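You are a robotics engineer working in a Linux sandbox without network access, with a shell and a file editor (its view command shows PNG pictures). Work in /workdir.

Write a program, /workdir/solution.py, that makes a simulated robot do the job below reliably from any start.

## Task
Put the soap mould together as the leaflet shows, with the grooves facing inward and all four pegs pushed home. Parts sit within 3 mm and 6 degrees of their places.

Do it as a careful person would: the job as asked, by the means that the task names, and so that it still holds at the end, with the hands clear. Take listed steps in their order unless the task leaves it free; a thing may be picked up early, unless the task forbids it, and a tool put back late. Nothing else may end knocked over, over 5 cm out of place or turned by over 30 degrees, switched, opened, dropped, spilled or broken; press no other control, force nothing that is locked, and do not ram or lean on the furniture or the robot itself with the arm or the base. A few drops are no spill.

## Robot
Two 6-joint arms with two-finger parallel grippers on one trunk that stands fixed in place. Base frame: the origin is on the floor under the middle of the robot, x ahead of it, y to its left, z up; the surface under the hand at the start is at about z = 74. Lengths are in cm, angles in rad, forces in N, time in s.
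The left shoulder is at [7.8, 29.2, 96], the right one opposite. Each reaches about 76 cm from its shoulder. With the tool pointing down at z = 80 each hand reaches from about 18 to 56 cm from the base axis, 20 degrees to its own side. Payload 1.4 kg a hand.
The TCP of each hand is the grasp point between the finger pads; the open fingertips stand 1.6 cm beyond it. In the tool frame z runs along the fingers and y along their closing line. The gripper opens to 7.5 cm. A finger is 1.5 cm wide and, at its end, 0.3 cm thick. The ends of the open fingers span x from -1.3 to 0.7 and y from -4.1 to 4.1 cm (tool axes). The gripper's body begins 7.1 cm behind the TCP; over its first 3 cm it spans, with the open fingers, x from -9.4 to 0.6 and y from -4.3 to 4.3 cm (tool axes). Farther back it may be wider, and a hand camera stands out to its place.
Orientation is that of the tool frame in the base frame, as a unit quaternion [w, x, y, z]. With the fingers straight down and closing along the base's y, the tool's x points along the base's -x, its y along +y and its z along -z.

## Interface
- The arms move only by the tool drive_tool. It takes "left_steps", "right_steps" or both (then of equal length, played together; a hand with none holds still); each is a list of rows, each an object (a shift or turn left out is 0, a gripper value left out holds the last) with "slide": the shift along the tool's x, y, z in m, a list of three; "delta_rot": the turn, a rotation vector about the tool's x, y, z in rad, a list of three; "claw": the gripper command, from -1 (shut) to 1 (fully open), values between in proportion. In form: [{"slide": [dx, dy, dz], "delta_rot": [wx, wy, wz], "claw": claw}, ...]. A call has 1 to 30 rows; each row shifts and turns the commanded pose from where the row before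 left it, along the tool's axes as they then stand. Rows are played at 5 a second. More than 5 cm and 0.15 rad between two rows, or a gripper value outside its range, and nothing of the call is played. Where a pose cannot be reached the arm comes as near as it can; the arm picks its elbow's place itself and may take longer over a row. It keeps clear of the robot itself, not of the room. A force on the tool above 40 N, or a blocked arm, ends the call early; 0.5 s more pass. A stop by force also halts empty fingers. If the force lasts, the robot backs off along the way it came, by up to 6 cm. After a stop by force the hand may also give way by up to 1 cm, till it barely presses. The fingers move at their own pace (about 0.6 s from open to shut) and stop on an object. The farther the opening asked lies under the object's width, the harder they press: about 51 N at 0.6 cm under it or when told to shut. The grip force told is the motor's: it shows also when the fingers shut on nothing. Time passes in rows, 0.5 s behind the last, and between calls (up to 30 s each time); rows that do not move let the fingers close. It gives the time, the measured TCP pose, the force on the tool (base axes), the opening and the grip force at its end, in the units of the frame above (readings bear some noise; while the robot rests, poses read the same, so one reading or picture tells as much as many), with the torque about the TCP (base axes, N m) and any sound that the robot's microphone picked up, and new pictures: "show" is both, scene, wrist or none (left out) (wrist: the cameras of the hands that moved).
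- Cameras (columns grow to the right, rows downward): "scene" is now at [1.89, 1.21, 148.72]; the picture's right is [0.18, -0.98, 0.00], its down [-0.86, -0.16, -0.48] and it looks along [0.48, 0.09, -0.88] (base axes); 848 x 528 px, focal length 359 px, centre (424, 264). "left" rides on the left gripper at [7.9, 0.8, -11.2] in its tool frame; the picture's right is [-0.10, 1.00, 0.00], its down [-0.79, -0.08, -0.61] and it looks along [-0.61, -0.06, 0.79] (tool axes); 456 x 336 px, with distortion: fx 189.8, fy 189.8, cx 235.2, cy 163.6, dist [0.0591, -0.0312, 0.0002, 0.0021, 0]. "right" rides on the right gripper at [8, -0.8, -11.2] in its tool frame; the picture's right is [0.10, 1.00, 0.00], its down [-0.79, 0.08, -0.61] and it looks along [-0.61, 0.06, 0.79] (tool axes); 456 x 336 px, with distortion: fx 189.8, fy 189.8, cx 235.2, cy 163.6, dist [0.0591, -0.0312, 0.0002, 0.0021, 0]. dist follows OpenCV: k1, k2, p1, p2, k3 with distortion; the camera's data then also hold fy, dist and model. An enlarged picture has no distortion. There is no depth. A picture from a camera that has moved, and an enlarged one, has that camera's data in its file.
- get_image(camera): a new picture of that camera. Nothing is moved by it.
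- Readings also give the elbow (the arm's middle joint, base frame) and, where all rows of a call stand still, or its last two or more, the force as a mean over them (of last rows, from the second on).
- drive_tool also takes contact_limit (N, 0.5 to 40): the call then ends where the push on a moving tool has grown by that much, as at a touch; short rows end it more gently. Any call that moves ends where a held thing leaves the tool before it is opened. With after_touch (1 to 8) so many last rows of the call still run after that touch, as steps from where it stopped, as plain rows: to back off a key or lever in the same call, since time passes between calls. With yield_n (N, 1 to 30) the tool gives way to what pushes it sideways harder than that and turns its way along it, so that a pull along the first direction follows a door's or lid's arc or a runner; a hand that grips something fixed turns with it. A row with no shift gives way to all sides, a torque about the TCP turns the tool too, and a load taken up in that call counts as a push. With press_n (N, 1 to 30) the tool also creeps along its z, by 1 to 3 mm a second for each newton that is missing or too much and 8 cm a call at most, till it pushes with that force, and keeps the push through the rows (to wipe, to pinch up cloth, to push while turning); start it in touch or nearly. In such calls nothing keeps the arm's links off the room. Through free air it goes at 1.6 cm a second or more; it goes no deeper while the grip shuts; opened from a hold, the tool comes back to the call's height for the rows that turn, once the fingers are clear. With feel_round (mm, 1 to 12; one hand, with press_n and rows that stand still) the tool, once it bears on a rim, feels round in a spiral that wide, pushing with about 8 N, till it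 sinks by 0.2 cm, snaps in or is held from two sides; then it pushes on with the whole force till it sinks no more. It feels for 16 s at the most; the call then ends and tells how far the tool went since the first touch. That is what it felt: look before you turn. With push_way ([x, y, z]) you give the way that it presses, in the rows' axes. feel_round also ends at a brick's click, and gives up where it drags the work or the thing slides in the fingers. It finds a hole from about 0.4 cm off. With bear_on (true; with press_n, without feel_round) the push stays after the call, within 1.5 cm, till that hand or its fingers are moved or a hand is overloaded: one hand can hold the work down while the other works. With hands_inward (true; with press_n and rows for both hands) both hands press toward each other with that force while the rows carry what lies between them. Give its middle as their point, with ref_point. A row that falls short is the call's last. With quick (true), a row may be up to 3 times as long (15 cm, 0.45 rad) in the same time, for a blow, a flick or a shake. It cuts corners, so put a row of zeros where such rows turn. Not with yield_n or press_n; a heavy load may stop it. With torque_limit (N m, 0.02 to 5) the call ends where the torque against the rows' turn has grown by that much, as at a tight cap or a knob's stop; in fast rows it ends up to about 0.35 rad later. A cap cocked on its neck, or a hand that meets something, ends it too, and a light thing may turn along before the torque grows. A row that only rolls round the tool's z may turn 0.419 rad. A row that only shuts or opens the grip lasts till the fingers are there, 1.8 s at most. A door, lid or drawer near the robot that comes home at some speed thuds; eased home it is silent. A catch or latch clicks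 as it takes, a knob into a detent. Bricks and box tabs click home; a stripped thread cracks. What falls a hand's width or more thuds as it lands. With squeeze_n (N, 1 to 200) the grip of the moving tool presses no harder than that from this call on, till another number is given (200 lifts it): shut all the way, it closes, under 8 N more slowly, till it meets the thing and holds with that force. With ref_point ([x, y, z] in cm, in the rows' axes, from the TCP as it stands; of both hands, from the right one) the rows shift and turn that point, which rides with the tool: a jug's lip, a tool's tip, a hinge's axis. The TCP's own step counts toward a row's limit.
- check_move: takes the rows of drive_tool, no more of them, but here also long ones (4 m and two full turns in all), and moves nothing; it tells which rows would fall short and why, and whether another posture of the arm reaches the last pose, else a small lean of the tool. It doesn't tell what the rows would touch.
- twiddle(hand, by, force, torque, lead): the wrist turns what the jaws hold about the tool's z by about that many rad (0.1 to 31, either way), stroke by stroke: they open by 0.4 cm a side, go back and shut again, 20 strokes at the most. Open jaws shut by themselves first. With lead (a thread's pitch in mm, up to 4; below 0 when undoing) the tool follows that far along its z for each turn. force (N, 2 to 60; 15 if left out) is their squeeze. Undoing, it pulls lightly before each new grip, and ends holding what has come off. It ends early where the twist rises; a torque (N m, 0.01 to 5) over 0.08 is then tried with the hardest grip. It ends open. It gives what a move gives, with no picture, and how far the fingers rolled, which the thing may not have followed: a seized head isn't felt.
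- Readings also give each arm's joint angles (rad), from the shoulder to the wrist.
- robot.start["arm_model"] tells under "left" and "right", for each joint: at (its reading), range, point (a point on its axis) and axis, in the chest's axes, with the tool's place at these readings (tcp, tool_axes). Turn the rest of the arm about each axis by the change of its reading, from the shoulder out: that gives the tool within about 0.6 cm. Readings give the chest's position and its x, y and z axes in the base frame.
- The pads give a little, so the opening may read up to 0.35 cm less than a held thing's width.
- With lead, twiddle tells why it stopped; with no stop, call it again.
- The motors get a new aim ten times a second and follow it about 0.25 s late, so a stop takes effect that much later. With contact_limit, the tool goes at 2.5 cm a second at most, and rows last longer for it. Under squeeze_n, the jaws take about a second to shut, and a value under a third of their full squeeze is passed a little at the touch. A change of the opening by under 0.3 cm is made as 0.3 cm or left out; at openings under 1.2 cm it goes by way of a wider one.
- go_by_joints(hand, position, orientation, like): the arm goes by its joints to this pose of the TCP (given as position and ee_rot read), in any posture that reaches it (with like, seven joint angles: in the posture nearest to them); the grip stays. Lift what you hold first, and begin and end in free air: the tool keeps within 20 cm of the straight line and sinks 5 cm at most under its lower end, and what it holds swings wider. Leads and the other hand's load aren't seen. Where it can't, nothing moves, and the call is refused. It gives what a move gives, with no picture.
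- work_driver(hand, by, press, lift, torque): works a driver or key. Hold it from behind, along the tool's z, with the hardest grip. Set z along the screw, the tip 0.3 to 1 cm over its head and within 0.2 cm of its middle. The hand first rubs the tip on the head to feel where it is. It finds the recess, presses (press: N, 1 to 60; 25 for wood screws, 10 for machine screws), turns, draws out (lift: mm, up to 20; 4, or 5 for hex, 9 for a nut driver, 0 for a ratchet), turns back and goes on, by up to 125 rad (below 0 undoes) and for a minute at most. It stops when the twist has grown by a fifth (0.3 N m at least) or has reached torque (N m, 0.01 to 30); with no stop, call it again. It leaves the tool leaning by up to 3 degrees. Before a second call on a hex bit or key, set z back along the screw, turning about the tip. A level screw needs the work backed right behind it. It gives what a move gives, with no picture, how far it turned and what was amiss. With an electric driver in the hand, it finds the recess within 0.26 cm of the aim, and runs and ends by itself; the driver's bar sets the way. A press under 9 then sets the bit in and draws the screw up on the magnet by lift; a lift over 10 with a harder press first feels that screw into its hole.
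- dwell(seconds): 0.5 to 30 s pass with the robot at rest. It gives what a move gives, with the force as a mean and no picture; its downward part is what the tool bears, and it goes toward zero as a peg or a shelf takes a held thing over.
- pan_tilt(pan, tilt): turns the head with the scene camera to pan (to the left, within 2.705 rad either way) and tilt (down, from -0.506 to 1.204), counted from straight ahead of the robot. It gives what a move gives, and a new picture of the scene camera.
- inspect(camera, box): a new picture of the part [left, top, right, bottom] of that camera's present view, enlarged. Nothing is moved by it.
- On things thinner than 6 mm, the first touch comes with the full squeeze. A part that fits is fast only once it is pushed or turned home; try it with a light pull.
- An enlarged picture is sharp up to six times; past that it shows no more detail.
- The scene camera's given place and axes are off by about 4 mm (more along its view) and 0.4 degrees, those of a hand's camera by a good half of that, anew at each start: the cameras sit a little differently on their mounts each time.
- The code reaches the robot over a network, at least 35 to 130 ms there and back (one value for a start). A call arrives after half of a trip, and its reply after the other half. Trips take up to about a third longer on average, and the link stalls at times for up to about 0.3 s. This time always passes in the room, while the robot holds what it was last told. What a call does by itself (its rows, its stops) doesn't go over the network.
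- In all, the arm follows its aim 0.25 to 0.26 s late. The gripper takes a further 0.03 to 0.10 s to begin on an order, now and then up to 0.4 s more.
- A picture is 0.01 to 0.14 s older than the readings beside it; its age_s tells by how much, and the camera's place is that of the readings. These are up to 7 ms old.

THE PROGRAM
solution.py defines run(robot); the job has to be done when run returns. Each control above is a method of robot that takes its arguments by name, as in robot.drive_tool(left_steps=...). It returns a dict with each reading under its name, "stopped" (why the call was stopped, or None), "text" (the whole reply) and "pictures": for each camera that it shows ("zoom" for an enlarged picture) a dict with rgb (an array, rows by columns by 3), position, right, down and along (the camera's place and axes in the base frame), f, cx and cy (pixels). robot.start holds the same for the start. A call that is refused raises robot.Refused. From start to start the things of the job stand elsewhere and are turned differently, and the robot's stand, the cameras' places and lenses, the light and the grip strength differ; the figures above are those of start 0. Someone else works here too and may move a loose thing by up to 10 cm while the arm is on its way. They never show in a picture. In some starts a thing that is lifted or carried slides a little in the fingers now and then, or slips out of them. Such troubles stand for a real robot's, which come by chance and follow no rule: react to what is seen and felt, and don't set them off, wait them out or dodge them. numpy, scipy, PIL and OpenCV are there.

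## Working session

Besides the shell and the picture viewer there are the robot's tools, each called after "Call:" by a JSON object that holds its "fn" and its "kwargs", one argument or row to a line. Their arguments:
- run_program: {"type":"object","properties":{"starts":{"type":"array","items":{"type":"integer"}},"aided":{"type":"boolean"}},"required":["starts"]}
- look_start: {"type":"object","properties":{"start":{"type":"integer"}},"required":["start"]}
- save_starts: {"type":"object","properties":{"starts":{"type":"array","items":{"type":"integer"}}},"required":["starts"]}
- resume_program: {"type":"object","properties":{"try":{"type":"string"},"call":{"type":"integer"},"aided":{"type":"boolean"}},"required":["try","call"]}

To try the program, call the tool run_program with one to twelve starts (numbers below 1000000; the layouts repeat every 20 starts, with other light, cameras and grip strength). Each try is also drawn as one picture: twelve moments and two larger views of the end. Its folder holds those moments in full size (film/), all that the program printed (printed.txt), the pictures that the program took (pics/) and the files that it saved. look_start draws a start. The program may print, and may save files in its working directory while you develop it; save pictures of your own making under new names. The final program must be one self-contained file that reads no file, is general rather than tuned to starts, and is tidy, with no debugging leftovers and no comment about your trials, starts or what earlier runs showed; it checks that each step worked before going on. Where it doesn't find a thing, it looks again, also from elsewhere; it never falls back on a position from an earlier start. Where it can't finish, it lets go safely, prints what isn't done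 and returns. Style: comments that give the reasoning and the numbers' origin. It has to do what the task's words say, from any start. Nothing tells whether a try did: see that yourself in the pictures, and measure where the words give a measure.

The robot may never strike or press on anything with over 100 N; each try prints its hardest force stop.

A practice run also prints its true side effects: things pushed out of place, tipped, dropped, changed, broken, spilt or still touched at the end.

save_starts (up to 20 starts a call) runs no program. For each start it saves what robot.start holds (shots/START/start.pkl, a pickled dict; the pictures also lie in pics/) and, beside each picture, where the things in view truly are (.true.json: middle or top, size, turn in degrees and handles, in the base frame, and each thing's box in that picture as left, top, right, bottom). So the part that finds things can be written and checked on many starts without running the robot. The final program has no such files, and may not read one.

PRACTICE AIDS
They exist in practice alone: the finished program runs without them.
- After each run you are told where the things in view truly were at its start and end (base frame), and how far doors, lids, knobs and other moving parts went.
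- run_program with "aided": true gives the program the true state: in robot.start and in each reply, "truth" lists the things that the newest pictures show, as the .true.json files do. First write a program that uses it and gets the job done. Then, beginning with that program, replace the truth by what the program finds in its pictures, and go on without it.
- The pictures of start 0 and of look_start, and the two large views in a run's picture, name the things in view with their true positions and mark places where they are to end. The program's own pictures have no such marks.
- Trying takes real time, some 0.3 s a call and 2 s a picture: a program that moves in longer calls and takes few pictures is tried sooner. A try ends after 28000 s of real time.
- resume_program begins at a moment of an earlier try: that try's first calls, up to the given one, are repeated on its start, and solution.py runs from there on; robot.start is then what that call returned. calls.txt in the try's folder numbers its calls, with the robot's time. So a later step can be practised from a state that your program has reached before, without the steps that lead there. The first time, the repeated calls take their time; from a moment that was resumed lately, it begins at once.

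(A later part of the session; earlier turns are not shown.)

```bash
cd /workdir && cat src/f_arm.py src/g_world.py
```

```text
# ---------------------------------------------------------------------------
# One arm. Its readings come from the motors and are some degrees off, so the
# class keeps the last error that a camera showed and takes goals as true poses.
# ---------------------------------------------------------------------------

class Trouble(Exception):
    """A step did not go as planned."""


FULL_OPENING = 7.5


def camera_pose(picture):
    u, _, v = np.linalg.svd(np.c_[picture["right"], picture["down"], picture["along"]])
    return pose(picture["position"], u @ v)


class Arm:
    ROW_CM, ROW_RAD = 3.5, 0.13     # a little under the limits of drive_tool

    def __init__(self, robot, side):
        self.robot, self.side = robot, side
        self.sign = 1 if side == "left" else -1
        self.hand = Node(side + " hand", np.eye(4), PALM)
        self.fingers = [Node("finger", np.eye(4), FINGERS[s], self.hand) for s in BOTH]
        self.grasp = Node("grasp", np.eye(4), parent=self.hand)     # a load rides on this point between the pads
        self.links = [Node("link", np.eye(4), shape) for shape in (UPPER_LINK, FOREARM_LINK, WRIST)]
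        self.error, self.unseen = np.eye(4), 100.0
        self.load = self.grip = self.reading = None
        self.note(robot.start)
        self.aim, self.trim = self.reading, np.zeros(6)
        self.picture = robot.start["pictures"][side]
        self.mount = inv(self.reading) @ camera_pose(self.picture)
        self.camera = Node(side + " camera", self.mount, parent=self.hand)
        self.table, self.acquainted = None, False

    @property
    def body(self):
        return [self.hand] + self.fingers + self.links

    @property
    def lost_load(self):
        """The soft pads make the opening read up to 0.35 cm less than the width of what they hold."""
        return self.load is not None and self.gap < self.grip.width - min(0.45, 0.6 * self.grip.width)

    def _wrist(self, T):
        """The frame in which the error of the readings changes least: at the wrist, facing along the arm."""
        W = np.zeros_like(T) + np.eye(4)
        W[..., :3, 3] = T[..., :3, 3] - T[..., :3, :3] @ WRIST_TO_TCP
        W[..., :3, 0] = unit((W[..., :3, 3] - ARM_ROOT[self.side]) * [1, 1, 0])
        W[..., :3, 1] = np.cross(UP, W[..., :3, 0])
        return W

    def truly(self, reading):
        W = self._wrist(reading)
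        return W @ self.error @ inv(W) @ reading

    def reading_for(self, T, rounds=3):
        """The reading at which the hand truly has the pose T; T may be an array of poses."""
        reading = T
        for _ in range(rounds):
            W = self._wrist(reading)
            reading = W @ inv(self.error) @ np.linalg.inv(W) @ T
        return reading

    def joints_for(self, T):
        return joints_for(self.side, self.reading_for(T, 1))

    def note(self, reply):
        """Take over the readings of a reply."""
        w, x, y, z = reply[self.side + "_ee_rot"]
        reading = pose(reply[self.side + "_position"], Rotation.from_quat([x, y, z, w]).as_matrix())
        if self.reading is not None:
            self.unseen += np.dot(apart(self.reading, reading), [1, 20])
        self.reading = reading
        j = reply[self.side + "_joint angles"]
        self.joints = np.array([j[0], j[1], j[3], j[4], j[5] - np.pi / 2, j[6]]) * np.where([1, 0, 0, 0, 1, 1], -self.sign, 1)
        self.gap, self.force = reply[self.side + "_finger_gap"], np.array(reply[self.side + "_ft_force"])
        self.hand.local = self.truly(reading)
        for s, node in zip(BOTH, self.fingers):
            node.local = pose([0, s * self.gap / 2, 0])
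        for node, frame in zip(self.links, arm_frames(self.side, self.joints)):
            node.local = frame

    def seen(self):
        """The hand's frame has just been measured: keep the error that this shows."""
        W = self._wrist(self.reading)
        self.error, self.unseen = inv(W) @ self.hand.pose @ inv(self.reading) @ W, 0.0

    def doubt(self):
        """How far the hand may lie from where it is believed; this grows as it moves unseen."""
        share = min(self.unseen / 100, 1)
        return np.repeat([0.12 + 0.7 * share, (0.4 + 2.4 * share) * DEG], 3)

    def play(self, poses, opening=None, **options):
        """Drive through poses given as readings. Returns why the arm stopped early, if it did."""
        for first in range(0, len(poses), 30):
            rows = []
            for T in poses[first:first + 30]:
                step = own_step(self.aim, T)
                rows.append({"slide": (step[:3] / 100).tolist(), "delta_rot": step[3:].tolist()})
                if opening is not None:
                    rows[-1]["claw"] = float(np.clip(2 * opening / FULL_OPENING - 1, -1, 1))
                self.aim = T
            reply = self.robot.drive_tool(**{self.side + "_steps": rows}, **options)
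            self.note(reply)
            stopped = reply["stopped"] or next((line for line in reply if "out of reach" in line), None)
            if stopped:
                # The robot then commands the pose at which it stands.
                self.aim, self.trim = self.reading, np.zeros(6)
                return stopped
        return None

    def spaced(self, along, row_cm=ROW_CM):
        """Poses along a curve from 0 to 1, starting and ending gently, as few as the row limits allow."""
        count = 1
        while True:
            share = np.linspace(0, 1, count + 1)
            poses = [along(s) for s in (share + share**2 * (3 - 2 * share)) / 2]
            worst = (np.array([apart(a, b) for a, b in zip(poses, poses[1:])]) / [row_cm, self.ROW_RAD]).max()
            if worst <= 1:
                return poses[1:]
            count = max(count + 1, int(count * worst))

    def straight(self, start, goal, row_cm=ROW_CM):
        step = step_between(start, goal)
        return self.spaced(lambda share: nudged(start, step * share), row_cm)

    def swung(self, start, goal):
        """Poses between two sets of joint angles; unlike a straight line they are all within reach."""
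        return self.spaced(lambda share: tool_pose(self.side, start + (goal - start) * share))

    def command_for(self, T):
        return nudged(self.reading_for(T), self.trim)

    def move(self, *goals, row_cm=1.0, **options):
        """Move in straight lines through true poses."""
        poses = [self.aim]
        for goal in goals:
            poses += self.straight(poses[-1], self.command_for(goal), row_cm)
        return self.play(poses[1:], **options)

    def learn_sag(self):
        """Call with the hand free. Each move ends some 0.5 mm off at random, so only a part of the lag is lasting."""
        lag = step_between(self.reading, self.aim)
        if np.linalg.norm(lag[:3]) < 0.7:
            self.trim += 0.35 * (lag - self.trim)

    def set_opening(self, opening):
        return self.play([self.aim] * 2, opening)
# ---------------------------------------------------------------------------
# What is known of the table: the parts, the seats that can take them, and the
# looks that keep this up to date. The head stays still, so its camera is the
# reference for all places.
# ---------------------------------------------------------------------------

def doubt_of(cm, deg):
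    """Spreads along and about a frame's own axes; each argument is one number or three."""
    return np.r_[np.broadcast_to(cm, 3), np.broadcast_to(deg, 3) * DEG]


def flat_doubt(cm, deg):
    """Spreads of a thing that stands on a level face."""
    return doubt_of([cm, cm, 0.001], [0.01, 0.01, deg])


class Part(Node):
    def __init__(self, kind, number=None):
        super().__init__(kind if number is None else f"{kind} {number}", np.eye(4), SHAPES[kind])
        self.kind, self.seat, self.found = kind, None, False

    @property
    def plainness(self):
        """How plainly its edges show beside those of the other things; a peg is dark, round and mostly shaded."""
        return 0.4 if self.kind == "peg" else 1.0

    @property
    def turns(self):
        """Turns about the upright axis that leave the part as it was."""
        return {"end board": [0.0], "side board": [0.0], "peg": np.arange(24) * 15 * DEG}.get(self.kind, [0.0, np.pi])


class Seat:
    """A place for one kind of part. Drawn out along `way` by `depth`, the part is just clear of it."""

    def __init__(self, name, kind, parent, local, depth=0.0, way=UP, holders=()):
        self.name, self.kind, self.parent, self.local = name, kind, parent, local
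        self.depth, self.way, self.holders, self.part = depth, np.array(way, float), holders, None

    @property
    def nominal(self):
        return self.local if self.parent is None else self.parent.pose @ self.local

    @property
    def pose(self):
        """The nominal pose, following the boards that hold the part wherever their play has put them."""
        T = self.nominal
        holders = [seat for seat in self.holders if seat.part is not None]
        if not holders:
            return T
        x = np.array([apply(inv(T), seat.nominal[:3, 3])[0] * (len(holders) > 1) for seat in holders])
        shifts = np.array([apply(inv(T) @ seat.part.pose @ inv(seat.nominal) @ T, [at, 0, 3]) - [at, 0, 3]
                           for seat, at in zip(holders, x)])
        return T @ pose(shifts.mean(0) * [1, 1, 0], rot_z(shifts[:, 1] @ x / (x @ x + 1e-9)))

    @property
    def sideways(self):
        return not self.way[2]

    def short_by(self, part):
        """How far the farther end of a part is from home; a side board is judged at the height of its holes."""
        reach = 7.4 if part.kind == "end board" else part.shape.bounds[1, 0]
        ends = apply(inv(self.pose) @ part.pose, [[s * reach, 0, 2.5 * self.sideways] for s in BOTH])
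        return (ends @ self.way).max()

    def take(self, part):
        part.ride_on(self.parent)
        self.part, part.seat = part, self

    def release(self):
        self.part.ride_on(None)
        self.part.seat = None
        self.part = None


def mould_seats(base):
    """The seats of the mould, step by step as on the leaflet."""
    def seat(kind, x, y, z, quarters, depth, holders=(), way=UP):
        return Seat(f"{kind} at ({x:.0f}, {y:.0f})", kind, base, pose([x, y, z], rot_z(quarters * np.pi / 2)),
                    depth, way, holders)

    floor = BASE_TOP - POCKET_DEPTH
    ends = [seat("end board", s * END_X, 0, floor, s, POCKET_DEPTH) for s in BOTH]
    sides = [seat("side board", 0, s * SIDE_Y, BASE_TOP, 1 + s, 3.6, ends, way=[0, -1, 0]) for s in BOTH]
    pegs = [seat("peg", s * END_X, t * PEG_Y, BASE_TOP, 1 + t, TENON_TOP - POCKET_DEPTH, [end])
            for s, end in zip(BOTH, ends) for t in BOTH]
    longs = [seat("long divider", 0, y, BASE_TOP, 0, 5.0, ends) for y in LONG_Y]
    shorts = [seat("short divider", x, 0, BASE_TOP, 1, 5.0, sides) for x in SHORT_X]
    battens = [seat("batten", 0, s * DOWEL_Y, floor + 5.58, 0, 1.62, ends) for s in BOTH]
    return [ends, sides, pegs, longs, shorts, battens]


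# The level faces by which each thing is looked for: length, width, height above the table, material, and where
# the thing's own frame may lie relative to the face. Racks show best by the dividers in them.
CUES = {
    "base": [(33, 23, BASE_TOP, RED_WOOD, [pose()])],
    "long rack": [(24.6, 0.5, RACK_FLOOR + 5, WHITE, [pose([0, -y, 0]) for y in LONG_SLOTS]),
                  (14, 7.4, 1.95, RACK_WOOD, [pose()])],
    "short rack": [(15.4, 0.5, RACK_FLOOR + 5, WHITE, [pose([0, -y, 0]) for y in SHORT_SLOTS]),
                   (14.3, 10, 1.95, RACK_WOOD, [pose(R=rot_z(np.pi / 2))])],
    "side board": [(31, 1.4, 5, BROWN_WOOD, [pose()])],
    "end board": [(22, 1.8, 4.8, PALE_WOOD, [pose()]), (14.8, 1.8, 5.58, PALE_WOOD, [pose()])],
    "batten": [(29, 2, 1.3, DARK_WOOD, [pose()])],
    "peg block": [(14, 3.6, BLOCK_TOP, RACK_WOOD, [pose(R=rot_z(np.pi / 2))])],
}
# Where the grooves of a board notch its top: places along it, distance from the middle, height.
NOTCHES = {"end board": (LONG_Y, 0.7, 5.58), "side board": (SHORT_X, 0.5, 5.0)}


def groove_sign(board, views):
    """Positive where the notches show on the side on which the board's pose has them, else negative."""
    places, y, z = NOTCHES[board.kind]
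    marked = np.zeros(2)
    for view in views:
        for k, side in enumerate(BOTH):
            points = [[[x + along, side * y, z] for along in (-0.8, 0, 0.8)] for x in places]
            uv = view.pixels(apply(board.pose, points))[0]
            if view.shows(uv).all():
                before, notch, after = np.moveaxis(tint_of(view.colours(uv)) * [1, 3, 2], 1, 0)
                marked[k] += np.minimum(*np.linalg.norm([notch - before, notch - after], axis=2)).mean()
    return (marked[1] - marked[0]) / (marked.sum() + 0.05)


class World:
    HEAD = 0.12, 1.0        # pan and tilt from which the whole table shows
    TILES = [(x, y, 77) for x in (35, 66) for y in (-32, 15, 62)]
    BORNE_OUT = 0.3         # a thing in its true place has a support of 0.4 to 0.7, one in a false place under 0.25

    def __init__(self, robot):
        self.robot = robot
        self.arms = [Arm(robot, side) for side in ("left", "right")]
        self.base = Part("base")
        self.stands = [Part(kind) for kind in ("long rack", "short rack", "peg block")]
        self.steps = mould_seats(self.base)
        self.parts = [Part(step[0].kind, k + 1) for step in self.steps for k in range(len(step))]
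        self.slots = []
        for stand, kind, slots, floor, depth in zip(
                self.stands, ("long divider", "short divider", "peg"), (LONG_SLOTS, SHORT_SLOTS, SHORT_SLOTS),
                (RACK_FLOOR, RACK_FLOOR, BLOCK_FLOOR), (1.95, 1.95, BLOCK_TOP)):
            for y, part in zip(slots, self.of_kind(kind)):
                self.slots.append(Seat(f"{stand.kind} at {y:.0f}", kind, stand, pose([0, y, floor]), depth - floor))
                part.pose = self.slots[-1].pose
                self.slots[-1].take(part)
        self.head = self.picture = self.table = self.map = None
        self.from_edge = self.from_other = np.full((1, 1), 99.0)
        self.levelled = False

    def of_kind(self, kind):
        return [part for part in self.parts if part.kind == kind]

    def group(self, thing):
        """A thing and all that rides on it."""
        return [other for other in [self.base] + self.stands + self.parts if thing in other.chain()]

    def play_in(self, thing, share=1.0):
        """Doubts about the parts in a stand. Its slots are 2.4 mm too wide, so a jolt leaves a divider leaning by 10
        degrees; its holes let a peg lean by 6."""
        return {part: share * (doubt_of([0.07, 0.07, 0.02], [3, 3, 0.01]) if part.kind == "peg" else
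                               doubt_of([0.15, 0.08, 0.02], [6, 0.1, 0.4]))
                for part in self.parts if part.parent is thing and thing in self.stands}

    def things(self):
        """All parts and stands whose places are known."""
        return [thing for thing in [self.base] + self.stands + self.parts
                if thing.chain()[-1] in [arm.hand for arm in self.arms] or thing.chain()[-1].found]

    def bodies(self):
        return self.things() + [node for arm in self.arms for node in arm.body]

    # -- pictures -----------------------------------------------------------

    def turn_head(self):
        self.picture = self.robot.pan_tilt(pan=self.HEAD[0], tilt=self.HEAD[1])["pictures"]["scene"]
        self.head = Node("head camera", camera_pose(self.picture))
        self.table = table_tint(self.picture["rgb"])

    def _enlarge(self, name, picture, camera, point, zoom):
        height, width = picture["rgb"].shape[:2]
        half = np.array([width, height]) / (2 * zoom)
        local = apply(inv(camera.pose), point)
        middle = local[:2] / max(local[2], 1) * picture["f"] + [picture["cx"], picture["cy"]]
        middle = np.clip(middle, half, [width, height] - half)
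        box = np.r_[middle - half, middle + half].round().astype(int).tolist()
        return self.robot.inspect(camera=name, box=box)["pictures"]["zoom"]

    def head_view(self, point, f):
        """An enlarged picture from the head, centred on a point, with about this focal length."""
        picture = self._enlarge("scene", self.picture, self.head, point, min(f / self.picture["f"], 6))
        camera = Node("zoom", inv(camera_pose(self.picture)) @ camera_pose(picture), parent=self.head)
        table = table_tint(picture["rgb"])
        return View(picture, camera, self.table if table is None else table, self.bare)

    def hand_view(self, arm, point=(0, 0, 0), zoom=1.0):
        picture = self._enlarge(arm.side, arm.picture, arm.camera, point, zoom)
        camera = Node("zoom", inv(arm.reading @ arm.mount) @ camera_pose(picture), parent=arm.camera)
        table = table_tint(picture["rgb"]) if zoom == 1 else None
        arm.table = next(tint for tint in (table, arm.table, self.table) if tint is not None)
        return View(picture, camera, arm.table, self.bare)

    # -- surveys ------------------------------------------------------------

    def fit_alone(self, thing, views, cm, deg, starts=1):
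        """Fit a thing that stands on the table, with what rides on it. Returns its support."""
        group = self.group(thing)
        views = [view for view in views if view.shows(view.pixels(thing.pose[:3, 3])[0], 10)]
        if not views:
            return 0.0
        others = [other for other in self.bodies() if other not in group]
        # Until the head camera's place is refined, the table may seem a few millimetres too high or low.
        doubt = flat_doubt(cm, deg) if self.levelled else doubt_of([cm, cm, 0.3], [0.3, 0.3, deg])
        fit = Fit(views, group, group + others, {thing: doubt, **self.play_in(thing)}, starts, rounds=3, spacing=7)
        support, count = fit.support()
        return support * min(count / 30, 1)

    def overlaps(self, thing):
        """Whether a thing in its present pose would be inside another one."""
        core = apply(thing.pose, thing.shape.bounds.mean(0) + np.outer(np.linspace(-0.3, 0.3, 7), [1, 0, 0])
                     * np.ptp(thing.shape.bounds, axis=0))
        return any(other.shape.gap(apply(inv(other.pose), core)).min() < 0.2
                   for other in self.things() if thing not in other.chain())

    def search(self, thing, table_map):
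        """Look for a thing all over the table, among the places that no other thing takes up."""
        group = self.group(thing)
        best, kept = 0.0, [node.local for node in group]
        last = kept
        for *face, frames in CUES.get(thing.kind, []):
            tried = 0
            for place in table_map.rectangles(*face):
                if best > 1.5 * self.BORNE_OUT or tried > 5:
                    break
                for frame in frames:
                    for node, local in zip(group, last):
                        node.local = local
                    # What rides on a thing tells its ends apart; it will not have been turned right round.
                    thing.pose = min((place @ pose(R=rot_z(turn)) @ frame for turn in thing.turns),
                                     key=lambda T: apart(T, thing.pose)[1])
                    if not self.overlaps(thing):
                        tried += 1 / len(frames)
                        support = self.fit_alone(thing, table_map.views, 0.6, 1.5, starts=12)
                        if support > best and not self.overlaps(thing):
                            best, kept = support, [node.local for node in group]
        for node, local in zip(group, kept):
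            node.local = local
        thing.found = best > self.BORNE_OUT
        if thing.kind in NOTCHES and groove_sign(thing, table_map.views) < 0:
            thing.pose = thing.pose @ pose(R=rot_z(np.pi))

    def search_all(self, table_map):
        for thing in self.loose():
            if not thing.found:
                self.search(thing, table_map)
                log("search", thing.name, thing.found, thing.pose[:3, 3], yaw_of(thing.pose) / DEG)

    def refind(self, thing, cm, deg):
        """Find a thing that has been shifted by hand to about its present pose."""
        views = [self.head_view(thing.pose[:3, 3], 1100)]
        if self.fit_alone(thing, views, cm, deg, starts=60) < self.BORNE_OUT:
            raise Trouble(f"the {thing.name} is not where it should have slid to")

    def loose(self):
        """The things that stand on the table by themselves, the large ones first."""
        things = [thing for thing in [self.base] + self.stands + self.parts if thing.parent is None]
        return sorted(things, key=lambda thing: [*CUES, thing.kind].index(thing.kind))

    def survey(self):
        """Find everything anew that is no longer in its last known place. The arms must be out of the way."""
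        self.map = TableMap([self.head_view(point, 1100) for point in self.TILES])
        for thing in self.loose():
            thing.found = thing.found and self.fit_alone(thing, self.map.views, 0.3, 1, starts=8) > self.BORNE_OUT
        self.search_all(self.map)
        if not self.levelled:
            self.level()
        self.chart()

    def examine(self):
        """Measure the mounted parts one by one. Those that are gone leave their seats; returns those not home."""
        mounted, proud = self.group(self.base)[1:], []
        views = [self.head_view(apply(self.base.pose, [s * 7.5, 0, 4]), 2200) for s in BOTH if mounted]
        self.fit_alone(self.base, views, 0.1, 0.4)
        for part in mounted:
            seat = part.seat
            part.pose = seat.pose
            doubt = doubt_of([0.07, 0.3, 0.02], [1, 0.1, 1]) if seat.sideways else doubt_of([0.06, 0.05, 0.3], [0.7, 1, 0.2])
            for share in (1, 4):
                # The wide search is only for a part that the narrow one does not find.
                support = Fit(views, [part], self.bodies(), {part: doubt * share}, starts=20 * share).support()[0]
                if support > 0.2 * part.plainness:
                    break
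            log("examined", part.name, support, seat.short_by(part), own_step(seat.pose, part.pose))
            if support < 0.15 * part.plainness:
                seat.release()
                part.found = False
            elif seat.short_by(part) > 0.2:
                proud.append(part)
        return proud

    def level(self):
        """Everything stands on the table, which fixes the head camera's height and lean."""
        found = [thing for thing in self.loose() if thing.found]
        if len(found) < 4:
            raise Trouble("too few of the parts show on the table")
        eye = self.head.pose[:3, 3]
        for thing in found:
            p = thing.pose[:3, 3]
            thing.pose = pose(eye + (p - eye) * (TABLE_Z - eye[2]) / (p[2] - eye[2]), rot_z(yaw_of(thing.pose)))
        doubts = {thing: flat_doubt(0.5, 1) for thing in found}
        Fit(self.map.views, self.things(), self.bodies(), {self.head: doubt_of(0.4, 0.4), **doubts}, rounds=5)
        self.map.layers.clear()
        self.levelled = True

    def chart(self):
        """Chart the table top in cells of 1 cm: how far each is from its edge and from things that are no parts."""
        step = self.map.PX
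        xy = self.map.xy[::step, ::step]
        tint = cv2.blur(self.map.tints(0), (step, step))[::step, ::step]
        green = (abs(tint - [-0.3, 0, 0]) < [0.55, 0.085, 0.12]).all(-1) & self.map.tints(0)[::step, ::step].any(-1)
        eye = self.head.pose[:3, 3]
        rays = unit(np.dstack([xy, np.full(xy.shape[:2], TABLE_Z)]).reshape(-1, 3) - eye)
        hidden = look_along(eye, rays, self.bodies())[1].reshape(green.shape)
        parts = ((hidden != TABLE) & (hidden != ROBOT)).astype(np.uint8)
        # The table's legs are green too, but narrow.
        top = cv2.morphologyEx(green | cv2.dilate(parts, np.ones((3, 3))), cv2.MORPH_OPEN, np.ones((9, 9)),
                               borderValue=0)
        _, labels, sizes, _ = cv2.connectedComponentsWithStats(top)
        outline = cv2.convexHull(np.argwhere(labels == 1 + sizes[1:, -1].argmax())[:, ::-1])
        top = cv2.fillConvexPoly(np.zeros_like(top), outline, 1)
        bare = cv2.medianBlur(green.astype(np.uint8), 3)
        other = top & (1 - cv2.dilate(bare | (hidden != TABLE), np.ones((3, 3))))
        other = cv2.dilate(cv2.medianBlur(other, 3), np.ones((3, 3)))
        self.from_edge, self.from_other = (cv2.distanceTransform(free, cv2.DIST_L2, 5) for free in (top, 1 - other))

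    def bare(self, points):
        return (self.charted(self.from_edge, points) > 0) & (self.charted(self.from_other, points) > 0)

    def charted(self, chart, points):
        cell = np.clip((points[..., :2] - TableMap.LOW).round().astype(int), 0, np.array(chart.shape) - 1)
        return chart[cell[..., 0], cell[..., 1]]
```

```bash
cd /workdir && cat src/h_plan.py
```

```text
# ---------------------------------------------------------------------------
# Planning: which arm takes a part with which grip, and where the part is set
# down on the way if no one grip serves at both ends.
# ---------------------------------------------------------------------------

class Grip:
    """The hand's pose in a part's frame. `point` of the part comes to lie at `pad` of the tool; `room` is left
    between the part and each open finger."""

    def __init__(self, point, heading, pitch, width, cost, room=0.7, pad=(-0.3, 0, 0.6), rough=False):
        R = downward(heading, pitch * DEG)
        self.pose, self.pad = pose(point - R @ pad, R), pad
        self.width, self.opening, self.rough = width, width + 2 * room, rough
        self.name = f"at {point[0]:.0f}, heading {heading / DEG:.0f}, pitch {pitch}"
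        # At a pitch of 10 degrees the wrist is right above the fingertips, and a push bends it least.
        self.cost = cost + ((pitch - 10) / 25) ** 2


def backed_off(T, share=1.0):
    """Where an open hand waits before it takes the pose T: its tips are then a centimetre above the part."""
    return shifted(T, share * (UP * 1.2 - T[..., :3, 2] * 2.0))


@functools.lru_cache
def grips_for(kind):
    pitches = range(-20, 46, 5)
    if kind == "peg":
        return [Grip([0, 0, 6.5], 0, pitch, 1.6, 0, room=1.0) for pitch in range(0, 51, 5)]
    (_, _, _), (_, half, top) = SHAPES[kind].bounds
    top, span = {"end board": (5.58, 4), "short divider": (5, 1.2), "long divider": (5, 6)}.get(kind, (top, 10))
    grips = []
    for heading in [0, np.pi] if kind in NOTCHES else [0]:
        for x, pitch in itertools.product(np.linspace(-span, span, 5 if span < 5 else 11), pitches):
            # A batten is so low that the lowest corner of the fingertips has to stay 0.25 cm above its underside.
            lowest = np.cos(pitch * DEG) + max(0.97 * np.sin(pitch * DEG), -0.09 * np.sin(pitch * DEG))
            grips.append(Grip([x, 0, max(top - 0.9, lowest + 0.25)], heading, pitch, 2 * half, (x / 4) ** 2,
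                              room=1.2 if "divider" in kind else 0.7))
    if kind == "end board":
        # A dowel can be taken from any side, and so at full stretch. That is only to bring the board nearer.
        for s, heading, pitch in itertools.product(BOTH, np.arange(0, 360, 15) * DEG, (30, 40, 45, 50)):
            grips.append(Grip([s * DOWEL_Y, 0, 6.45], heading, pitch, 0.84, 6, pad=(0.1, 0, 1.15), rough=True))
    return grips


class Obstacles:
    """Things that a hand or its load must keep clear of; with `built`, also the mould as it will stand."""

    def __init__(self, world, without=(), built=False):
        self.world = world
        if built:
            without = list(without) + [part for part in world.parts if part.kind != "batten"]
        self.things = [(inv((thing.seat or thing).pose), thing.shape) for thing in world.things() if thing not in without]
        if built:
            self.things += [(inv(seat.nominal), SHAPES[seat.kind]) for step in world.steps[:-1] for seat in step]
        self.points = np.vstack([apply(np.linalg.inv(T), shape.points) for T, shape in self.things])

    def gap(self, points):
        """Least distance of the points from the things and the table."""
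        least = points[:, 2].min() - TABLE_Z
        for T, shape in self.things:
            own = apply(T, points)
            near = own[((own > shape.bounds[0] - 2) & (own < shape.bounds[1] + 2)).all(1)]
            least = shape.gap(near).min(initial=least)
        return least

    def room_for_hand(self, T, opening):
        """Clearance of a hand, the space between its fingers included. The rough palm needs 0.5 cm more."""
        own = apply(inv(T), self.points)
        own = own[(abs(own[:, 1]) < 7) & (own[:, 2] < 3) & (abs(own[:, 0]) < 12)]
        folded = np.c_[own[:, 0], np.maximum(abs(own[:, 1]) - opening / 2, 0.14), own[:, 2]]
        tips = FINGERS[1].vertices + [0, opening / 2, 0]
        tips, palm = apply(T, np.vstack([tips, tips * [1, -1, 1]])), apply(T, PALM.vertices)
        outline = np.vstack([tips, palm])
        from_other = self.world.charted(self.world.from_other, outline[outline[:, 2] < TABLE_Z + 20]).min(initial=9)
        return min(FINGERS[1].gap(folded).min(initial=9), PALM.gap(own[own[:, 2] < -3]).min(initial=9) - 0.5,
                   self.gap(tips), self.gap(palm) - 0.5, from_other - 0.5)

    def room_for_part(self, T, shape):
        own = apply(inv(T), self.points)
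        near = own[((own > shape.bounds[0] - 2) & (own < shape.bounds[1] + 2)).all(1)]
        return min(shape.gap(near).min(initial=9), self.gap(apply(T, shape.vertices)))


def spare_seats(world, part):
    """Free places where a part stands safely for a while. Dividers and pegs need a slot or a hole."""
    if part.kind in CUES:
        return free_places(world, part)
    return [seat for seat in world.slots + sum(world.steps, [])
            if seat.kind == part.kind and seat.part is None and seat.parent.found]


def free_places(world, part):
    """Places with room for a part on the table; an end board may also stand on the middle of the base."""
    low, high = part.shape.bounds
    line = np.outer(np.linspace(low[0], high[0], 15), [1, 0, 0])
    others = np.vstack([apply(thing.pose, thing.shape.points) for thing in world.things()
                        if thing not in (part, world.base)])
    tree, to_base, seats = cKDTree(others[:, :2]), inv(world.base.pose), []
    for x, y, yaw in itertools.product(range(24, 62, 3), range(-45, 66, 3), np.arange(0, 360, 30) * DEG):
        T = pose([x, y, TABLE_Z], rot_z(yaw))
        points = apply(T, line)
        on_base = abs(apply(to_base, points))[:, :2]
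        if part.kind == "end board" and (on_base[2:-2] < [END_X - 2.5, 10]).all():
            T[2, 3] += BASE_TOP
        elif (on_base < [16.5 + 2.5, 11.5 + 2.5]).all(1).any() or world.charted(world.from_edge, points).min() < 2.5:
            continue
        if world.charted(world.from_other, points).min() > 4 and tree.query(points[:, :2])[0].min() > 3:
            seats.append(Seat(f"a free place at ({x}, {y})", part.kind, None, T))
    return seats


Hop = collections.namedtuple("Hop", "part arm grip start seat turn cost")


class Planner:
    """Finds the cheapest way for a part into a seat. Costs stand for awkwardness: grips off the middle, a leaning
    hand, joints near their ends, and every setting down."""

    HOP_COST = 4.0

    def __init__(self, world, part, goal, margin=0.4, built=False):
        self.world, self.part, self.margin = world, part, margin
        self.obstacles = Obstacles(world, [part], built)
        held = [(arm, arm.grip) for arm in world.arms if arm.load is part]
        self.holds = held + [(arm, grip) for arm in world.arms for grip in grips_for(part.kind)]
        here = part.seat or Seat("its place", part.kind, None, part.pose)
        self.seats, self.costs, self.checked = [], np.zeros((0, len(part.turns), len(self.holds))), set()
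        self._add([here, goal])
        if held:
            # The first hop has to do with the grip that it is held in.
            self.costs[0] = np.inf
            self.costs[0, 0, 0] = 0
            self.checked.add((0, 0, 0))

    def _add(self, seats):
        turns = np.array([pose(R=rot_z(turn)) for turn in self.part.turns])
        places = np.array([seat.pose for seat in seats])
        drawn = np.array([T[:3, :3] @ seat.way * (seat.depth + 0.6) for T, seat in zip(places, seats)])
        costs = np.zeros((len(seats), len(turns), len(self.holds)))
        for k, (arm, grip) in enumerate(self.holds):
            hands = places[:, None] @ turns @ grip.pose
            margin = np.min([joint_margin(arm.joints_for(T))
                             for T in (hands, shifted(hands, drawn[:, None]), backed_off(hands))], axis=0)
            costs[..., k] = np.where(margin > 0.03, (np.maximum(0.35 - margin, 0) / 0.17) ** 2 + grip.cost / 2, np.inf)
            if grip.rough:
                costs[[seat.depth > 0 for seat in seats], :, k] = np.inf
        self.seats, self.costs = self.seats + seats, np.concatenate([self.costs, costs])

    def _clear(self, seat, turn, hold):
        grip, seat = self.holds[hold][1], self.seats[seat]
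        T = seat.pose @ pose(R=rot_z(self.part.turns[turn])) @ grip.pose
        if PALM.gap(apply(inv(grip.pose), self.part.shape.points)).min() < 0.8:
            return False
        # Heights are known better than places, so the hand is tried a little higher than it goes.
        return all(self.obstacles.room_for_hand(at, grip.opening) > self.margin
                   for at in (shifted(T, UP * (self.margin - 0.1)), backed_off(T, 0.5), backed_off(T)))

    def _cheapest(self):
        """Cost and stops (seat, turn, hold) of the cheapest route from the first seat to the second."""
        turn, cost = self.costs.argmin(1), self.costs.min(1)
        reached = np.where(np.arange(len(cost)) == 0, 0.0, np.inf)
        routes, best = [[]] * len(cost), (np.inf, [])
        for _ in range(3):
            taken = reached[:, None] + cost
            source = taken.argmin(0)
            brought = taken.min(0) + cost + self.HOP_COST
            hold, reached = brought.argmin(1), brought.min(1)
            routes = [routes[source[h]] + [(source[h], turn[source[h], h], h), (s, turn[s, h], h)]
                      for s, h in enumerate(hold)]
            best = min(best, (reached[1], routes[1]), key=lambda found: found[0])
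        return best

    def _solve(self):
        while True:
            total, stops = self._cheapest()
            if total == np.inf:
                return total, []
            blocked = [stop for stop in stops if stop not in self.checked and not self._clear(*stop)]
            if not blocked:
                return total, stops
            self.checked.update(set(stops) - set(blocked))
            self.costs[tuple(np.transpose(blocked))] = np.inf

    def route(self, relays=True):
        """The hops of the best route, each with the cost of the whole; none if there is no way."""
        total, stops = self._solve()
        if relays and total > 2.5 * self.HOP_COST:
            spare = [seat for seat in spare_seats(self.world, self.part) if seat is not self.seats[1]]
            if spare:
                self._add(spare)
                total, stops = self._solve()
        return [Hop(self.part, *self.holds[hold], self.part.turns[first], self.seats[seat], self.part.turns[last], total)
                for (_, first, hold), (seat, last, _) in zip(stops[::2], stops[1::2])]


class Pull:
    """Draws a low thing nearer that is out of a grip's reach: the open fingers, which reach farther when they lean
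    outward, go down behind its long side and come back. The hand is at `along` of that side."""

    BEHIND = 0.9        # between the fingers and the thing when they go down
    TIP_HEIGHT = 0.45

    def __init__(self, thing, arm, along, pitch):
        self.thing, self.arm, self.along, self.pitch, self.distance = thing, arm, along, pitch * DEG, 0.0
        self.side = np.sign(apply(inv(thing.pose), ARM_ROOT[arm.side])[1])

    @property
    def way(self):
        return self.thing.pose[:3, 1] * self.side

    def hand(self, drawn=0.0):
        """The hand's pose when the fingers have come this far beyond their first touch."""
        _, half, height = self.thing.shape.bounds[1]
        R = downward(np.arctan2(self.way[1], self.way[0]), self.pitch)
        behind = half + (height - self.TIP_HEIGHT) * np.tan(self.pitch) - drawn
        tip = apply(self.thing.pose, [self.along, -self.side * behind, self.TIP_HEIGHT])
        return pose(tip - R @ [FINGER_FRONT, 0, FINGER_SECTIONS[0][0]], R)

    def outcome(self, drawn):
        """Where the thing slides to. Pulled off its middle it also turns, against friction that acts on average a
        quarter of its length from the middle."""
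        lever = np.sign(self.along) * max(abs(self.along) - FULL_OPENING / 2, 0)
        spread = (self.thing.shape.bounds[1, 0] / 2) ** 2
        T = self.thing.pose
        return nudged(T, np.r_[self.way * spread, 0, 0, self.side * lever] * drawn / (spread + lever**2))

    def extend(self, world, most):
        """Find how far the thing can be drawn. Returns that distance."""
        for_hand, for_thing = Obstacles(world), Obstacles(world, world.group(self.thing))
        start = self.hand(-self.BEHIND)
        if joint_margin(self.arm.joints_for(np.array([start, shifted(start, UP * 3)]))).min() < 0.06 \
                or for_hand.room_for_hand(start, FULL_OPENING) < 0.25:
            return 0.0
        for drawn in np.arange(1, most + 0.1, 0.5):
            hand, T = self.hand(drawn), shifted(self.outcome(drawn), UP)
            if joint_margin(self.arm.joints_for(hand)) < 0.06 or for_thing.room_for_hand(hand, FULL_OPENING) < 0.25 \
                    or for_thing.room_for_part(T, self.thing.shape) < 0.7 \
                    or world.charted(world.from_edge, apply(T, self.thing.shape.vertices)).min() < 1:
                break
            self.distance = drawn
        return self.distance


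def pulls_for(world, thing, most):
    """For each arm and place along the thing, the most upright pull that is worth while."""
    found = []
    for arm, along in itertools.product(world.arms, [0] if thing is world.base else [-12, -9, -6, 0, 6, 9, 12]):
        pulls = (Pull(thing, arm, along, pitch) for pitch in range(15, 51, 5))
        found += itertools.islice((pull for pull in pulls if pull.extend(world, most) >= 2), 1)
    return found
```

```bash
cd /workdir && cat src/i_hands.py
```

```text
# ---------------------------------------------------------------------------
# Handling: travelling, taking a part, and bringing it into a seat by sight.
# ---------------------------------------------------------------------------

class Handling:
    SAFE_Z = TABLE_Z + 11.2     # the pegs of the finished mould end 9.2 cm above the table
    PARKED = np.array([1.35, 0.1, 1.7, 1.3, 0, 0])      # swung outward, out of the head camera's view
    TRIES = 14                  # at getting a part past a rim that it catches on

    def __init__(self, world):
        self.world, self.parked, self.wary = world, set(), True

    # -- travelling ---------------------------------------------------------

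    @staticmethod
    def outline(arm):
        """Corners of the hand and its load, in the hand's frame."""
        nodes = [arm.hand] + arm.fingers + [arm.load] * (arm.load is not None)
        return np.vstack([apply(inv(arm.hand.pose) @ node.pose, node.shape.vertices) for node in nodes])

    def raised(self, arm, T, outline):
        """The reading for T lifted straight up to the safe height, or as far as the arm reaches."""
        rises = np.linspace(max(self.SAFE_Z - apply(T, outline)[:, 2].min(), 0), 0, 25)
        poses = arm.reading_for(shifted(np.tile(T, (len(rises), 1, 1)), np.outer(rises, UP)))
        margin = joint_margin(joints_for(arm.side, poses), least_bend=0.12)
        if margin.max() < -0.02:
            raise Trouble(f"a pose is out of the {arm.side} arm's reach")
        return poses[(margin >= min(0.02, margin.max())).argmax()]

    def travel(self, arm, goal, opening=None):
        """Go up and swing over everything on the table, to stop above the goal."""
        for other in self.world.arms:
            if other is not arm:
                self.park(other)
        self.parked.discard(arm)
        self._swing(arm, goal, opening)

    def park(self, arm):
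        if arm not in self.parked:
            self._swing(arm, arm.truly(tool_pose(arm.side, self.PARKED * [arm.sign, 1, 1, 1, 1, 1])), None)
            self.parked.add(arm)

    def _swing(self, arm, goal, opening):
        outline, world = self.outline(arm), self.world
        ends = [self.raised(arm, T, outline) for T in (arm.hand.pose, goal)]
        first, last = (joints_for(arm.side, T) for T in ends)

        def between(share, lift, fold):
            # Turning the shoulder lifts the hand even at full stretch; bending the elbow draws it in.
            q = first + (last - first) * share + np.array([0, -lift, 0, 0, 0, 0]) \
                + fold * np.sin(np.pi * share) * np.array([0, -0.55, 1, -0.45, 0, 0])
            return np.clip(q, JOINT_LOW + 0.01, JOINT_HIGH - 0.01)

        def clear(lift, fold):
            points = np.array([apply(arm.truly(tool_pose(arm.side, between(share, lift, fold))), outline)
                               for share in np.linspace(0, 1, 13)])
            low = points[2:-2][points[2:-2, :, 2] < TABLE_Z + 30]
            return points[..., 2].min() > self.SAFE_Z - 0.4, world.charted(world.from_other, low).min(initial=9) > 0

        for fold in (0, 0.35, 0.7):
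            lift = next((lift for lift in np.arange(0, 0.4, 0.025) if clear(lift, fold)[0]), 0.4)
            if clear(lift, fold)[1]:
                break
        poses = arm.straight(arm.aim, ends[0], 2.5)
        if lift:
            poses += arm.swung(first, between(0, lift, fold))
        poses += arm.spaced(lambda share: tool_pose(arm.side, between(share, lift, fold)))
        if lift:
            poses += arm.swung(between(1, lift, fold), last)
        self.check(arm, arm.play(poses, opening))
        self.check_free(arm)

    @staticmethod
    def check(arm, stopped):
        if arm.lost_load:
            raise Trouble(f"the {arm.load.name} is no longer in the {arm.side} hand")
        if stopped:
            raise Trouble(f"the {arm.side} arm stopped: {stopped}")

    @staticmethod
    def check_free(arm):
        """A free hand comes to rest within about 4 mm of its command."""
        distance, angle = apart(arm.aim, arm.reading)
        if distance > 1.0 or angle > 3 * DEG:
            raise Trouble(f"something holds the {arm.side} hand back")

    def go(self, arm, *goals, row_cm=1.5):
        """A straight move through free air."""
        short = apart(arm.hand.pose, goals[-1])[0] < 1
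        self.check(arm, arm.move(*goals, row_cm=row_cm))
        self.check_free(arm)
        if short:
            arm.learn_sag()

    # -- looking ------------------------------------------------------------

    def look(self, arm, middle, doubts, close_ups=(), head_f=1300, starts=10):
        """Measure the hand, and the frames in doubts, with the hand's camera and the head's."""
        world = self.world
        views = [world.hand_view(arm)]
        views += [world.hand_view(arm, point, 2.2) for point in close_ups
                  if views[0].shows(views[0].pixels(point)[0], -15)]
        views.append(world.head_view(middle, head_f))
        near = [thing for thing in world.things() if thing.shape.gap(apply(inv(thing.pose), [middle]))[0] < 18]
        before = {node: node.local for node in [arm.hand, *doubts]}
        fit = Fit(views, near, world.bodies(), {arm.hand: arm.doubt(), **doubts},
                  40 if arm.unseen > 15 else starts, rounds=4)
        # Someone may have moved a thing. Right after a survey only those that are measured are held to this.
        for thing in world.loose():
            support, count = fit.support(*world.group(thing))
            if count > 40 and support < (0.2 if thing in doubts else 0.12 * self.wary):
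                log("missing", thing.name, support, count, fit)
                for node, local in before.items():
                    node.local = local
                raise Trouble(f"the {thing.name} is not where it was")
        arm.seen()
        return fit

    def look_at(self, arm, thing, share=0.4):
        """Measure the hand against a thing that is not held; share is 1 if that has not been seen for a while."""
        root = thing.chain()[-1]
        doubts = {root: share * flat_doubt(0.3, 1.2), **self.world.play_in(root, share)}
        doubts.setdefault(thing, doubt_of([0.1, 0.06, 0.06], [1.5, 0.5, 0.4]))
        return self.look(arm, apply(thing.pose, thing.shape.bounds.mean(0)), doubts)

    def look_at_load(self, arm, seat, slid=0.1):
        """Measure the load against the seat."""
        part = arm.load
        # Between the pads a part can slide and swing; held by a round piece, it swings easily.
        doubts = {arm.grasp: doubt_of([slid, 0.04, slid], [0.5, (22 if part.kind == "peg" else 8) * slid, 0.4])}
        if arm.grip.rough:
            doubts = {arm.grasp: doubt_of(slid, 12 * slid)}
        if seat.parent is not None:
            doubts.update({seat.parent: flat_doubt(0.12, 0.4), **self.world.play_in(seat.parent, 3 * slid)})
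        for holder in seat.holders:
            holder.part.pose = holder.nominal
            doubts[holder.part] = doubt_of([0.07, 0.07, 0.001], [0.3, 0.01, 0.2])
        reach = 0.9 * part.shape.bounds[1, 0]
        ends = [apply(part.pose, [s * reach, 0, 1]) for s in (BOTH if reach > 1 else [0])]
        fit = self.look(arm, apply(part.pose, [0, 0, 1]), doubts, ends, head_f=60000 / (2 * reach + 14),
                        starts=40 if slid > 0.1 else 10)
        arm.grip.pose = inv(part.pose) @ arm.hand.pose
        if slid < 0.8 and fit.support(part)[0] < 0.2 * part.plainness:
            self.look_at_load(arm, seat, 0.8)

    def get_acquainted(self, arm):
        """First look over the base: how far off the readings are, and where the camera truly sits on the hand."""
        world, root = self.world, ARM_ROOT[arm.side]
        toward = world.base.pose[:3, 3] + [0, arm.sign * 12, 0] - root
        out = unit(toward * [1, 1, 0])
        place = root * [1, 1, 0] + out * min(toward @ out, 42) + UP * TABLE_Z
        for opening in (FULL_OPENING, 4.0, 6.0):
            self.travel(arm, pose(place, downward(np.arctan2(-out[1], -out[0]), 10 * DEG)), opening)
            self.look(arm, place, {})
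            seen_at = arm.camera.pose
            view = world.hand_view(arm, arm.hand.pose[:3, 3], 2.2)
            arm.camera.local = arm.mount
            fit = Fit([view], arm.fingers, world.bodies(), {arm.camera: doubt_of(0.25, 0.15)}, starts=40, rounds=4)
            log("mount", own_step(arm.mount, arm.camera.local), *fit.support(), fit)
            arm.hand.pose = seen_at @ inv(arm.camera.local)
            arm.seen()
            if fit.support()[0] > 0.33:
                break
        arm.acquainted = True

    def look_round(self):
        """Look for lost things with the hands' cameras, which see behind what hides them from the head."""
        world = self.world
        for arm, heading in itertools.product(world.arms, (-45, -10, 25)):
            if arm.load is None and arm.acquainted and not all(thing.found for thing in world.loose()):
                out = rot_z(arm.sign * heading * DEG)[:, 0]
                place = ARM_ROOT[arm.side] * [1, 1, 0] + out * 44 + UP * (TABLE_Z + 22)
                self.travel(arm, pose(place, downward(np.arctan2(-out[1], -out[0]), 35 * DEG)), FULL_OPENING)
                view = self.look(arm, place * [1, 1, 0] + UP * TABLE_Z, {}).views[0]
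                world.search_all(TableMap([view]))

    # -- taking -------------------------------------------------------------

    def come_down(self, arm, thing, goal, opening):
        """Bring the empty hand over a thing and then down to the pose goal(), which follows that thing."""
        self.travel(arm, backed_off(goal()), opening)
        self.look_at(arm, thing, 1.0)
        for _ in range(3):
            self.go(arm, backed_off(goal()), row_cm=2.5)
            self.look_at(arm, thing)
            distance, angle = apart(backed_off(goal()), arm.hand.pose)
            if distance < 0.6 and angle < 2 * DEG:
                break
        for _ in range(3):
            self.go(arm, goal(), row_cm=1.0)
            self.look_at(arm, thing)
            distance, angle = apart(goal(), arm.hand.pose)
            if distance < 0.25 and angle < 1 * DEG:
                break

    def seize(self, hop):
        arm, part, grip = hop.arm, hop.part, hop.grip

        def on(frame):
            return frame.pose @ pose(R=rot_z(hop.start)) @ grip.pose

        def goal():
            # A part that leans in its stand is set upright by the closing fingers.
            upright = on(part.seat if part.parent in self.world.stands else part)
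            return upright @ pose(own_step(upright, on(part))[:3] * [1, 0, 1])

        self.come_down(arm, part, goal, grip.opening)
        off = own_step(on(part), arm.hand.pose)
        arm.set_opening(0)
        if abs(arm.gap - grip.width + 0.1) > 0.35:
            gap = arm.gap
            arm.set_opening(grip.opening)
            raise Trouble(f"the fingers closed to {gap:.1f} cm on the {part.name}")
        if part.seat is not None:
            part.seat.release()
        # The pads centre the part and turn it parallel to themselves.
        arm.load, arm.grip = part, copy.copy(grip)
        arm.grip.pose = grip.pose @ pose(off[:3] * [1, 0, 1], rot_y(off[4]))
        arm.grasp.local = pose(grip.pad)
        part.ride_on(arm.grasp)
        part.pose = arm.hand.pose @ inv(arm.grip.pose)

    def take(self, hop):
        seat = hop.part.seat
        self.seize(hop)
        way, depth = (UP, 0.0) if seat is None else (seat.pose[:3, :3] @ seat.way, seat.depth)
        self.go(hop.arm, shifted(hop.arm.hand.pose, way * (depth + 0.8)), row_cm=0.8)

    def pull(self, pull):
        """Draw a thing nearer and find out where it has got to."""
        arm, thing, distance = pull.arm, pull.thing, pull.distance
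        self.come_down(arm, thing, lambda: pull.hand(-pull.BEHIND), FULL_OPENING)
        touch, command, drawn = pull.hand(), pull.hand(-pull.BEHIND), -pull.BEHIND
        while drawn < distance - 0.4:
            # The wrist gives way, which lifts the fingertips; each step makes up for that.
            off = step_between(touch, arm.hand.pose)[:3]
            command = shifted(command, pull.way * min(distance - drawn, 1.2) - UP * 0.7 * off[2])
            self.check(arm, arm.move(command, row_cm=0.6))
            drawn = step_between(touch, arm.hand.pose)[:3] @ pull.way
            log("pulled", drawn, off[2], arm.force)
            if apart(command, arm.hand.pose)[0] > 6:
                break
        free = pull.hand(drawn - pull.BEHIND)
        thing.pose = pull.outcome(max(drawn, 0))
        self.go(arm, shifted(free, UP * 0.3), backed_off(free))
        self.world.refind(thing, 1.0, 5)

    # -- placing ------------------------------------------------------------

    @staticmethod
    def hand_at(hop, out, aside=(0, 0, 0)):
        """The hand's pose with its load that far short of home."""
        seat, place = hop.seat, pose(hop.seat.way * out + aside)
        if seat.sideways and out < 0:
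            # A push from the side bends the wrist, 28 cm up. Bending it the other way keeps the board upright.
            place = pose(UP * 28 + aside, rot_x(-out / 28)) @ pose(UP * -28)
        return seat.pose @ place @ pose(R=rot_z(hop.turn)) @ hop.arm.grip.pose

    def put(self, hop):
        arm, seat = hop.arm, hop.seat
        # Side boards and pegs come down a little outside of what they have to pass.
        passing = seat.sideways or seat.kind == "peg" and bool(seat.holders)
        wide, entry = np.array([0, -0.7 * passing, 0]), seat.depth + 0.3
        self.travel(arm, self.hand_at(hop, entry, wide + UP))
        self.look_at_load(arm, seat, slid=0.3)
        low = self.hand_at(hop, entry, wide + UP * (0.4 if passing else 0.7))
        self.go(arm, shifted(low, UP * max(arm.hand.pose[2, 3] - low[2, 3] - 1.5, 0)), low, row_cm=2.0)
        self.look_at_load(arm, seat)
        try:
            if seat.depth:
                self.go(arm, self.hand_at(hop, entry, UP * 0.15 * seat.sideways), row_cm=0.5)
                self.look_at_load(arm, seat)
            self.work_in(hop)
        except Trouble:
            if not arm.lost_load:
                arm.move(self.hand_at(hop, entry + 0.5))
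            raise
        self.let_go(arm, seat)

    def press_home(self, hop):
        """Take hold of a part that stands proud of its seat and push it in."""
        self.seize(hop)
        try:
            self.look_at_load(hop.arm, hop.seat)
            self.work_in(hop)
        finally:
            self.let_go(hop.arm, hop.seat)

    def work_in(self, hop):
        """Move the load home in stages. The fits are about as close as the arm's scatter, so a part may catch on a
        rim; it is then drawn back and tried again a little to one side."""
        arm, part, seat = hop.arm, hop.part, hop.seat
        # The arm yields 1 cm to 25 N from below but to 2.5 N from the side; `give` makes a firm, harmless push.
        # Stages of 1.56 times that also meet the second rim of a short divider, half way down, with that push.
        give = 1.5 if seat.sideways else 0.55
        stages = [out for out in np.arange(seat.depth - give, 0, -1.56 * give) if out < seat.short_by(part)]
        hover = UP * 0.05 * seat.sideways       # a side board slides more easily just off the base
        across = np.array([[1, 0, 0], np.cross(seat.way, [1, 0, 0]) * (0.5 if seat.sideways else 1)])
        for out in stages + [-0.6 * give]:
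            at_rim = out > seat.depth - 1.1 * give
            allowed = 0.17 if out < 0 else out + 0.6 * give
            for tries in range(self.TRIES + 1):
                # The tries spread out like the seeds of a sunflower. Inside the seat it takes more to shift the
                # part, and one that sticks there is pushed up to twice as hard.
                radius = (0.045 if at_rim else 0.13) * np.sqrt(max(tries - 1, 0))
                aside = hover + radius * np.array([np.cos(2.4 * tries), np.sin(2.4 * tries)]) @ across
                harder = 0 if at_rim else give * min(tries / 3, 1)
                if tries:
                    back = min(np.inf if at_rim else seat.short_by(part) + 0.6 * give, seat.depth + 0.3)
                    self.check(arm, arm.move(self.hand_at(hop, back, aside), row_cm=give))
                    if at_rim:
                        arm.learn_sag()
                self.check(arm, arm.move(self.hand_at(hop, out - harder, aside), row_cm=0.6 * give))
                if out < 0 or at_rim or seat.short_by(part) > allowed:
                    self.look_at_load(arm, seat)
                log("stage", out, "try", tries, "short", seat.short_by(part), own_step(self.hand_at(hop, out), arm.hand.pose), arm.force)
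                if seat.short_by(part) <= allowed:
                    break
            else:
                raise Trouble(f"the {part.name} does not go into its seat")

    def let_go(self, arm, seat):
        part, grip = arm.load, arm.grip
        # The push is taken off first, or the hand would spring on when the fingers open.
        self.check(arm, arm.move(shifted(arm.hand.pose, seat.pose[:3, :3] @ seat.way * -0.05)))
        arm.set_opening(grip.opening)
        arm.load = None
        part.ride_on(None)
        if seat.parent is None:
            part.pose = pose([*part.pose[:2, 3], seat.pose[2, 3]], rot_z(yaw_of(part.pose)))
        else:
            part.pose = seat.pose
            seat.take(part)
        self.go(arm, backed_off(arm.hand.pose), row_cm=1.0)
        self.look_at(arm, part, 0.4 if seat.parent is self.world.base else 1.0)
        log("let go", part.name, own_step(seat.pose, part.pose))
```

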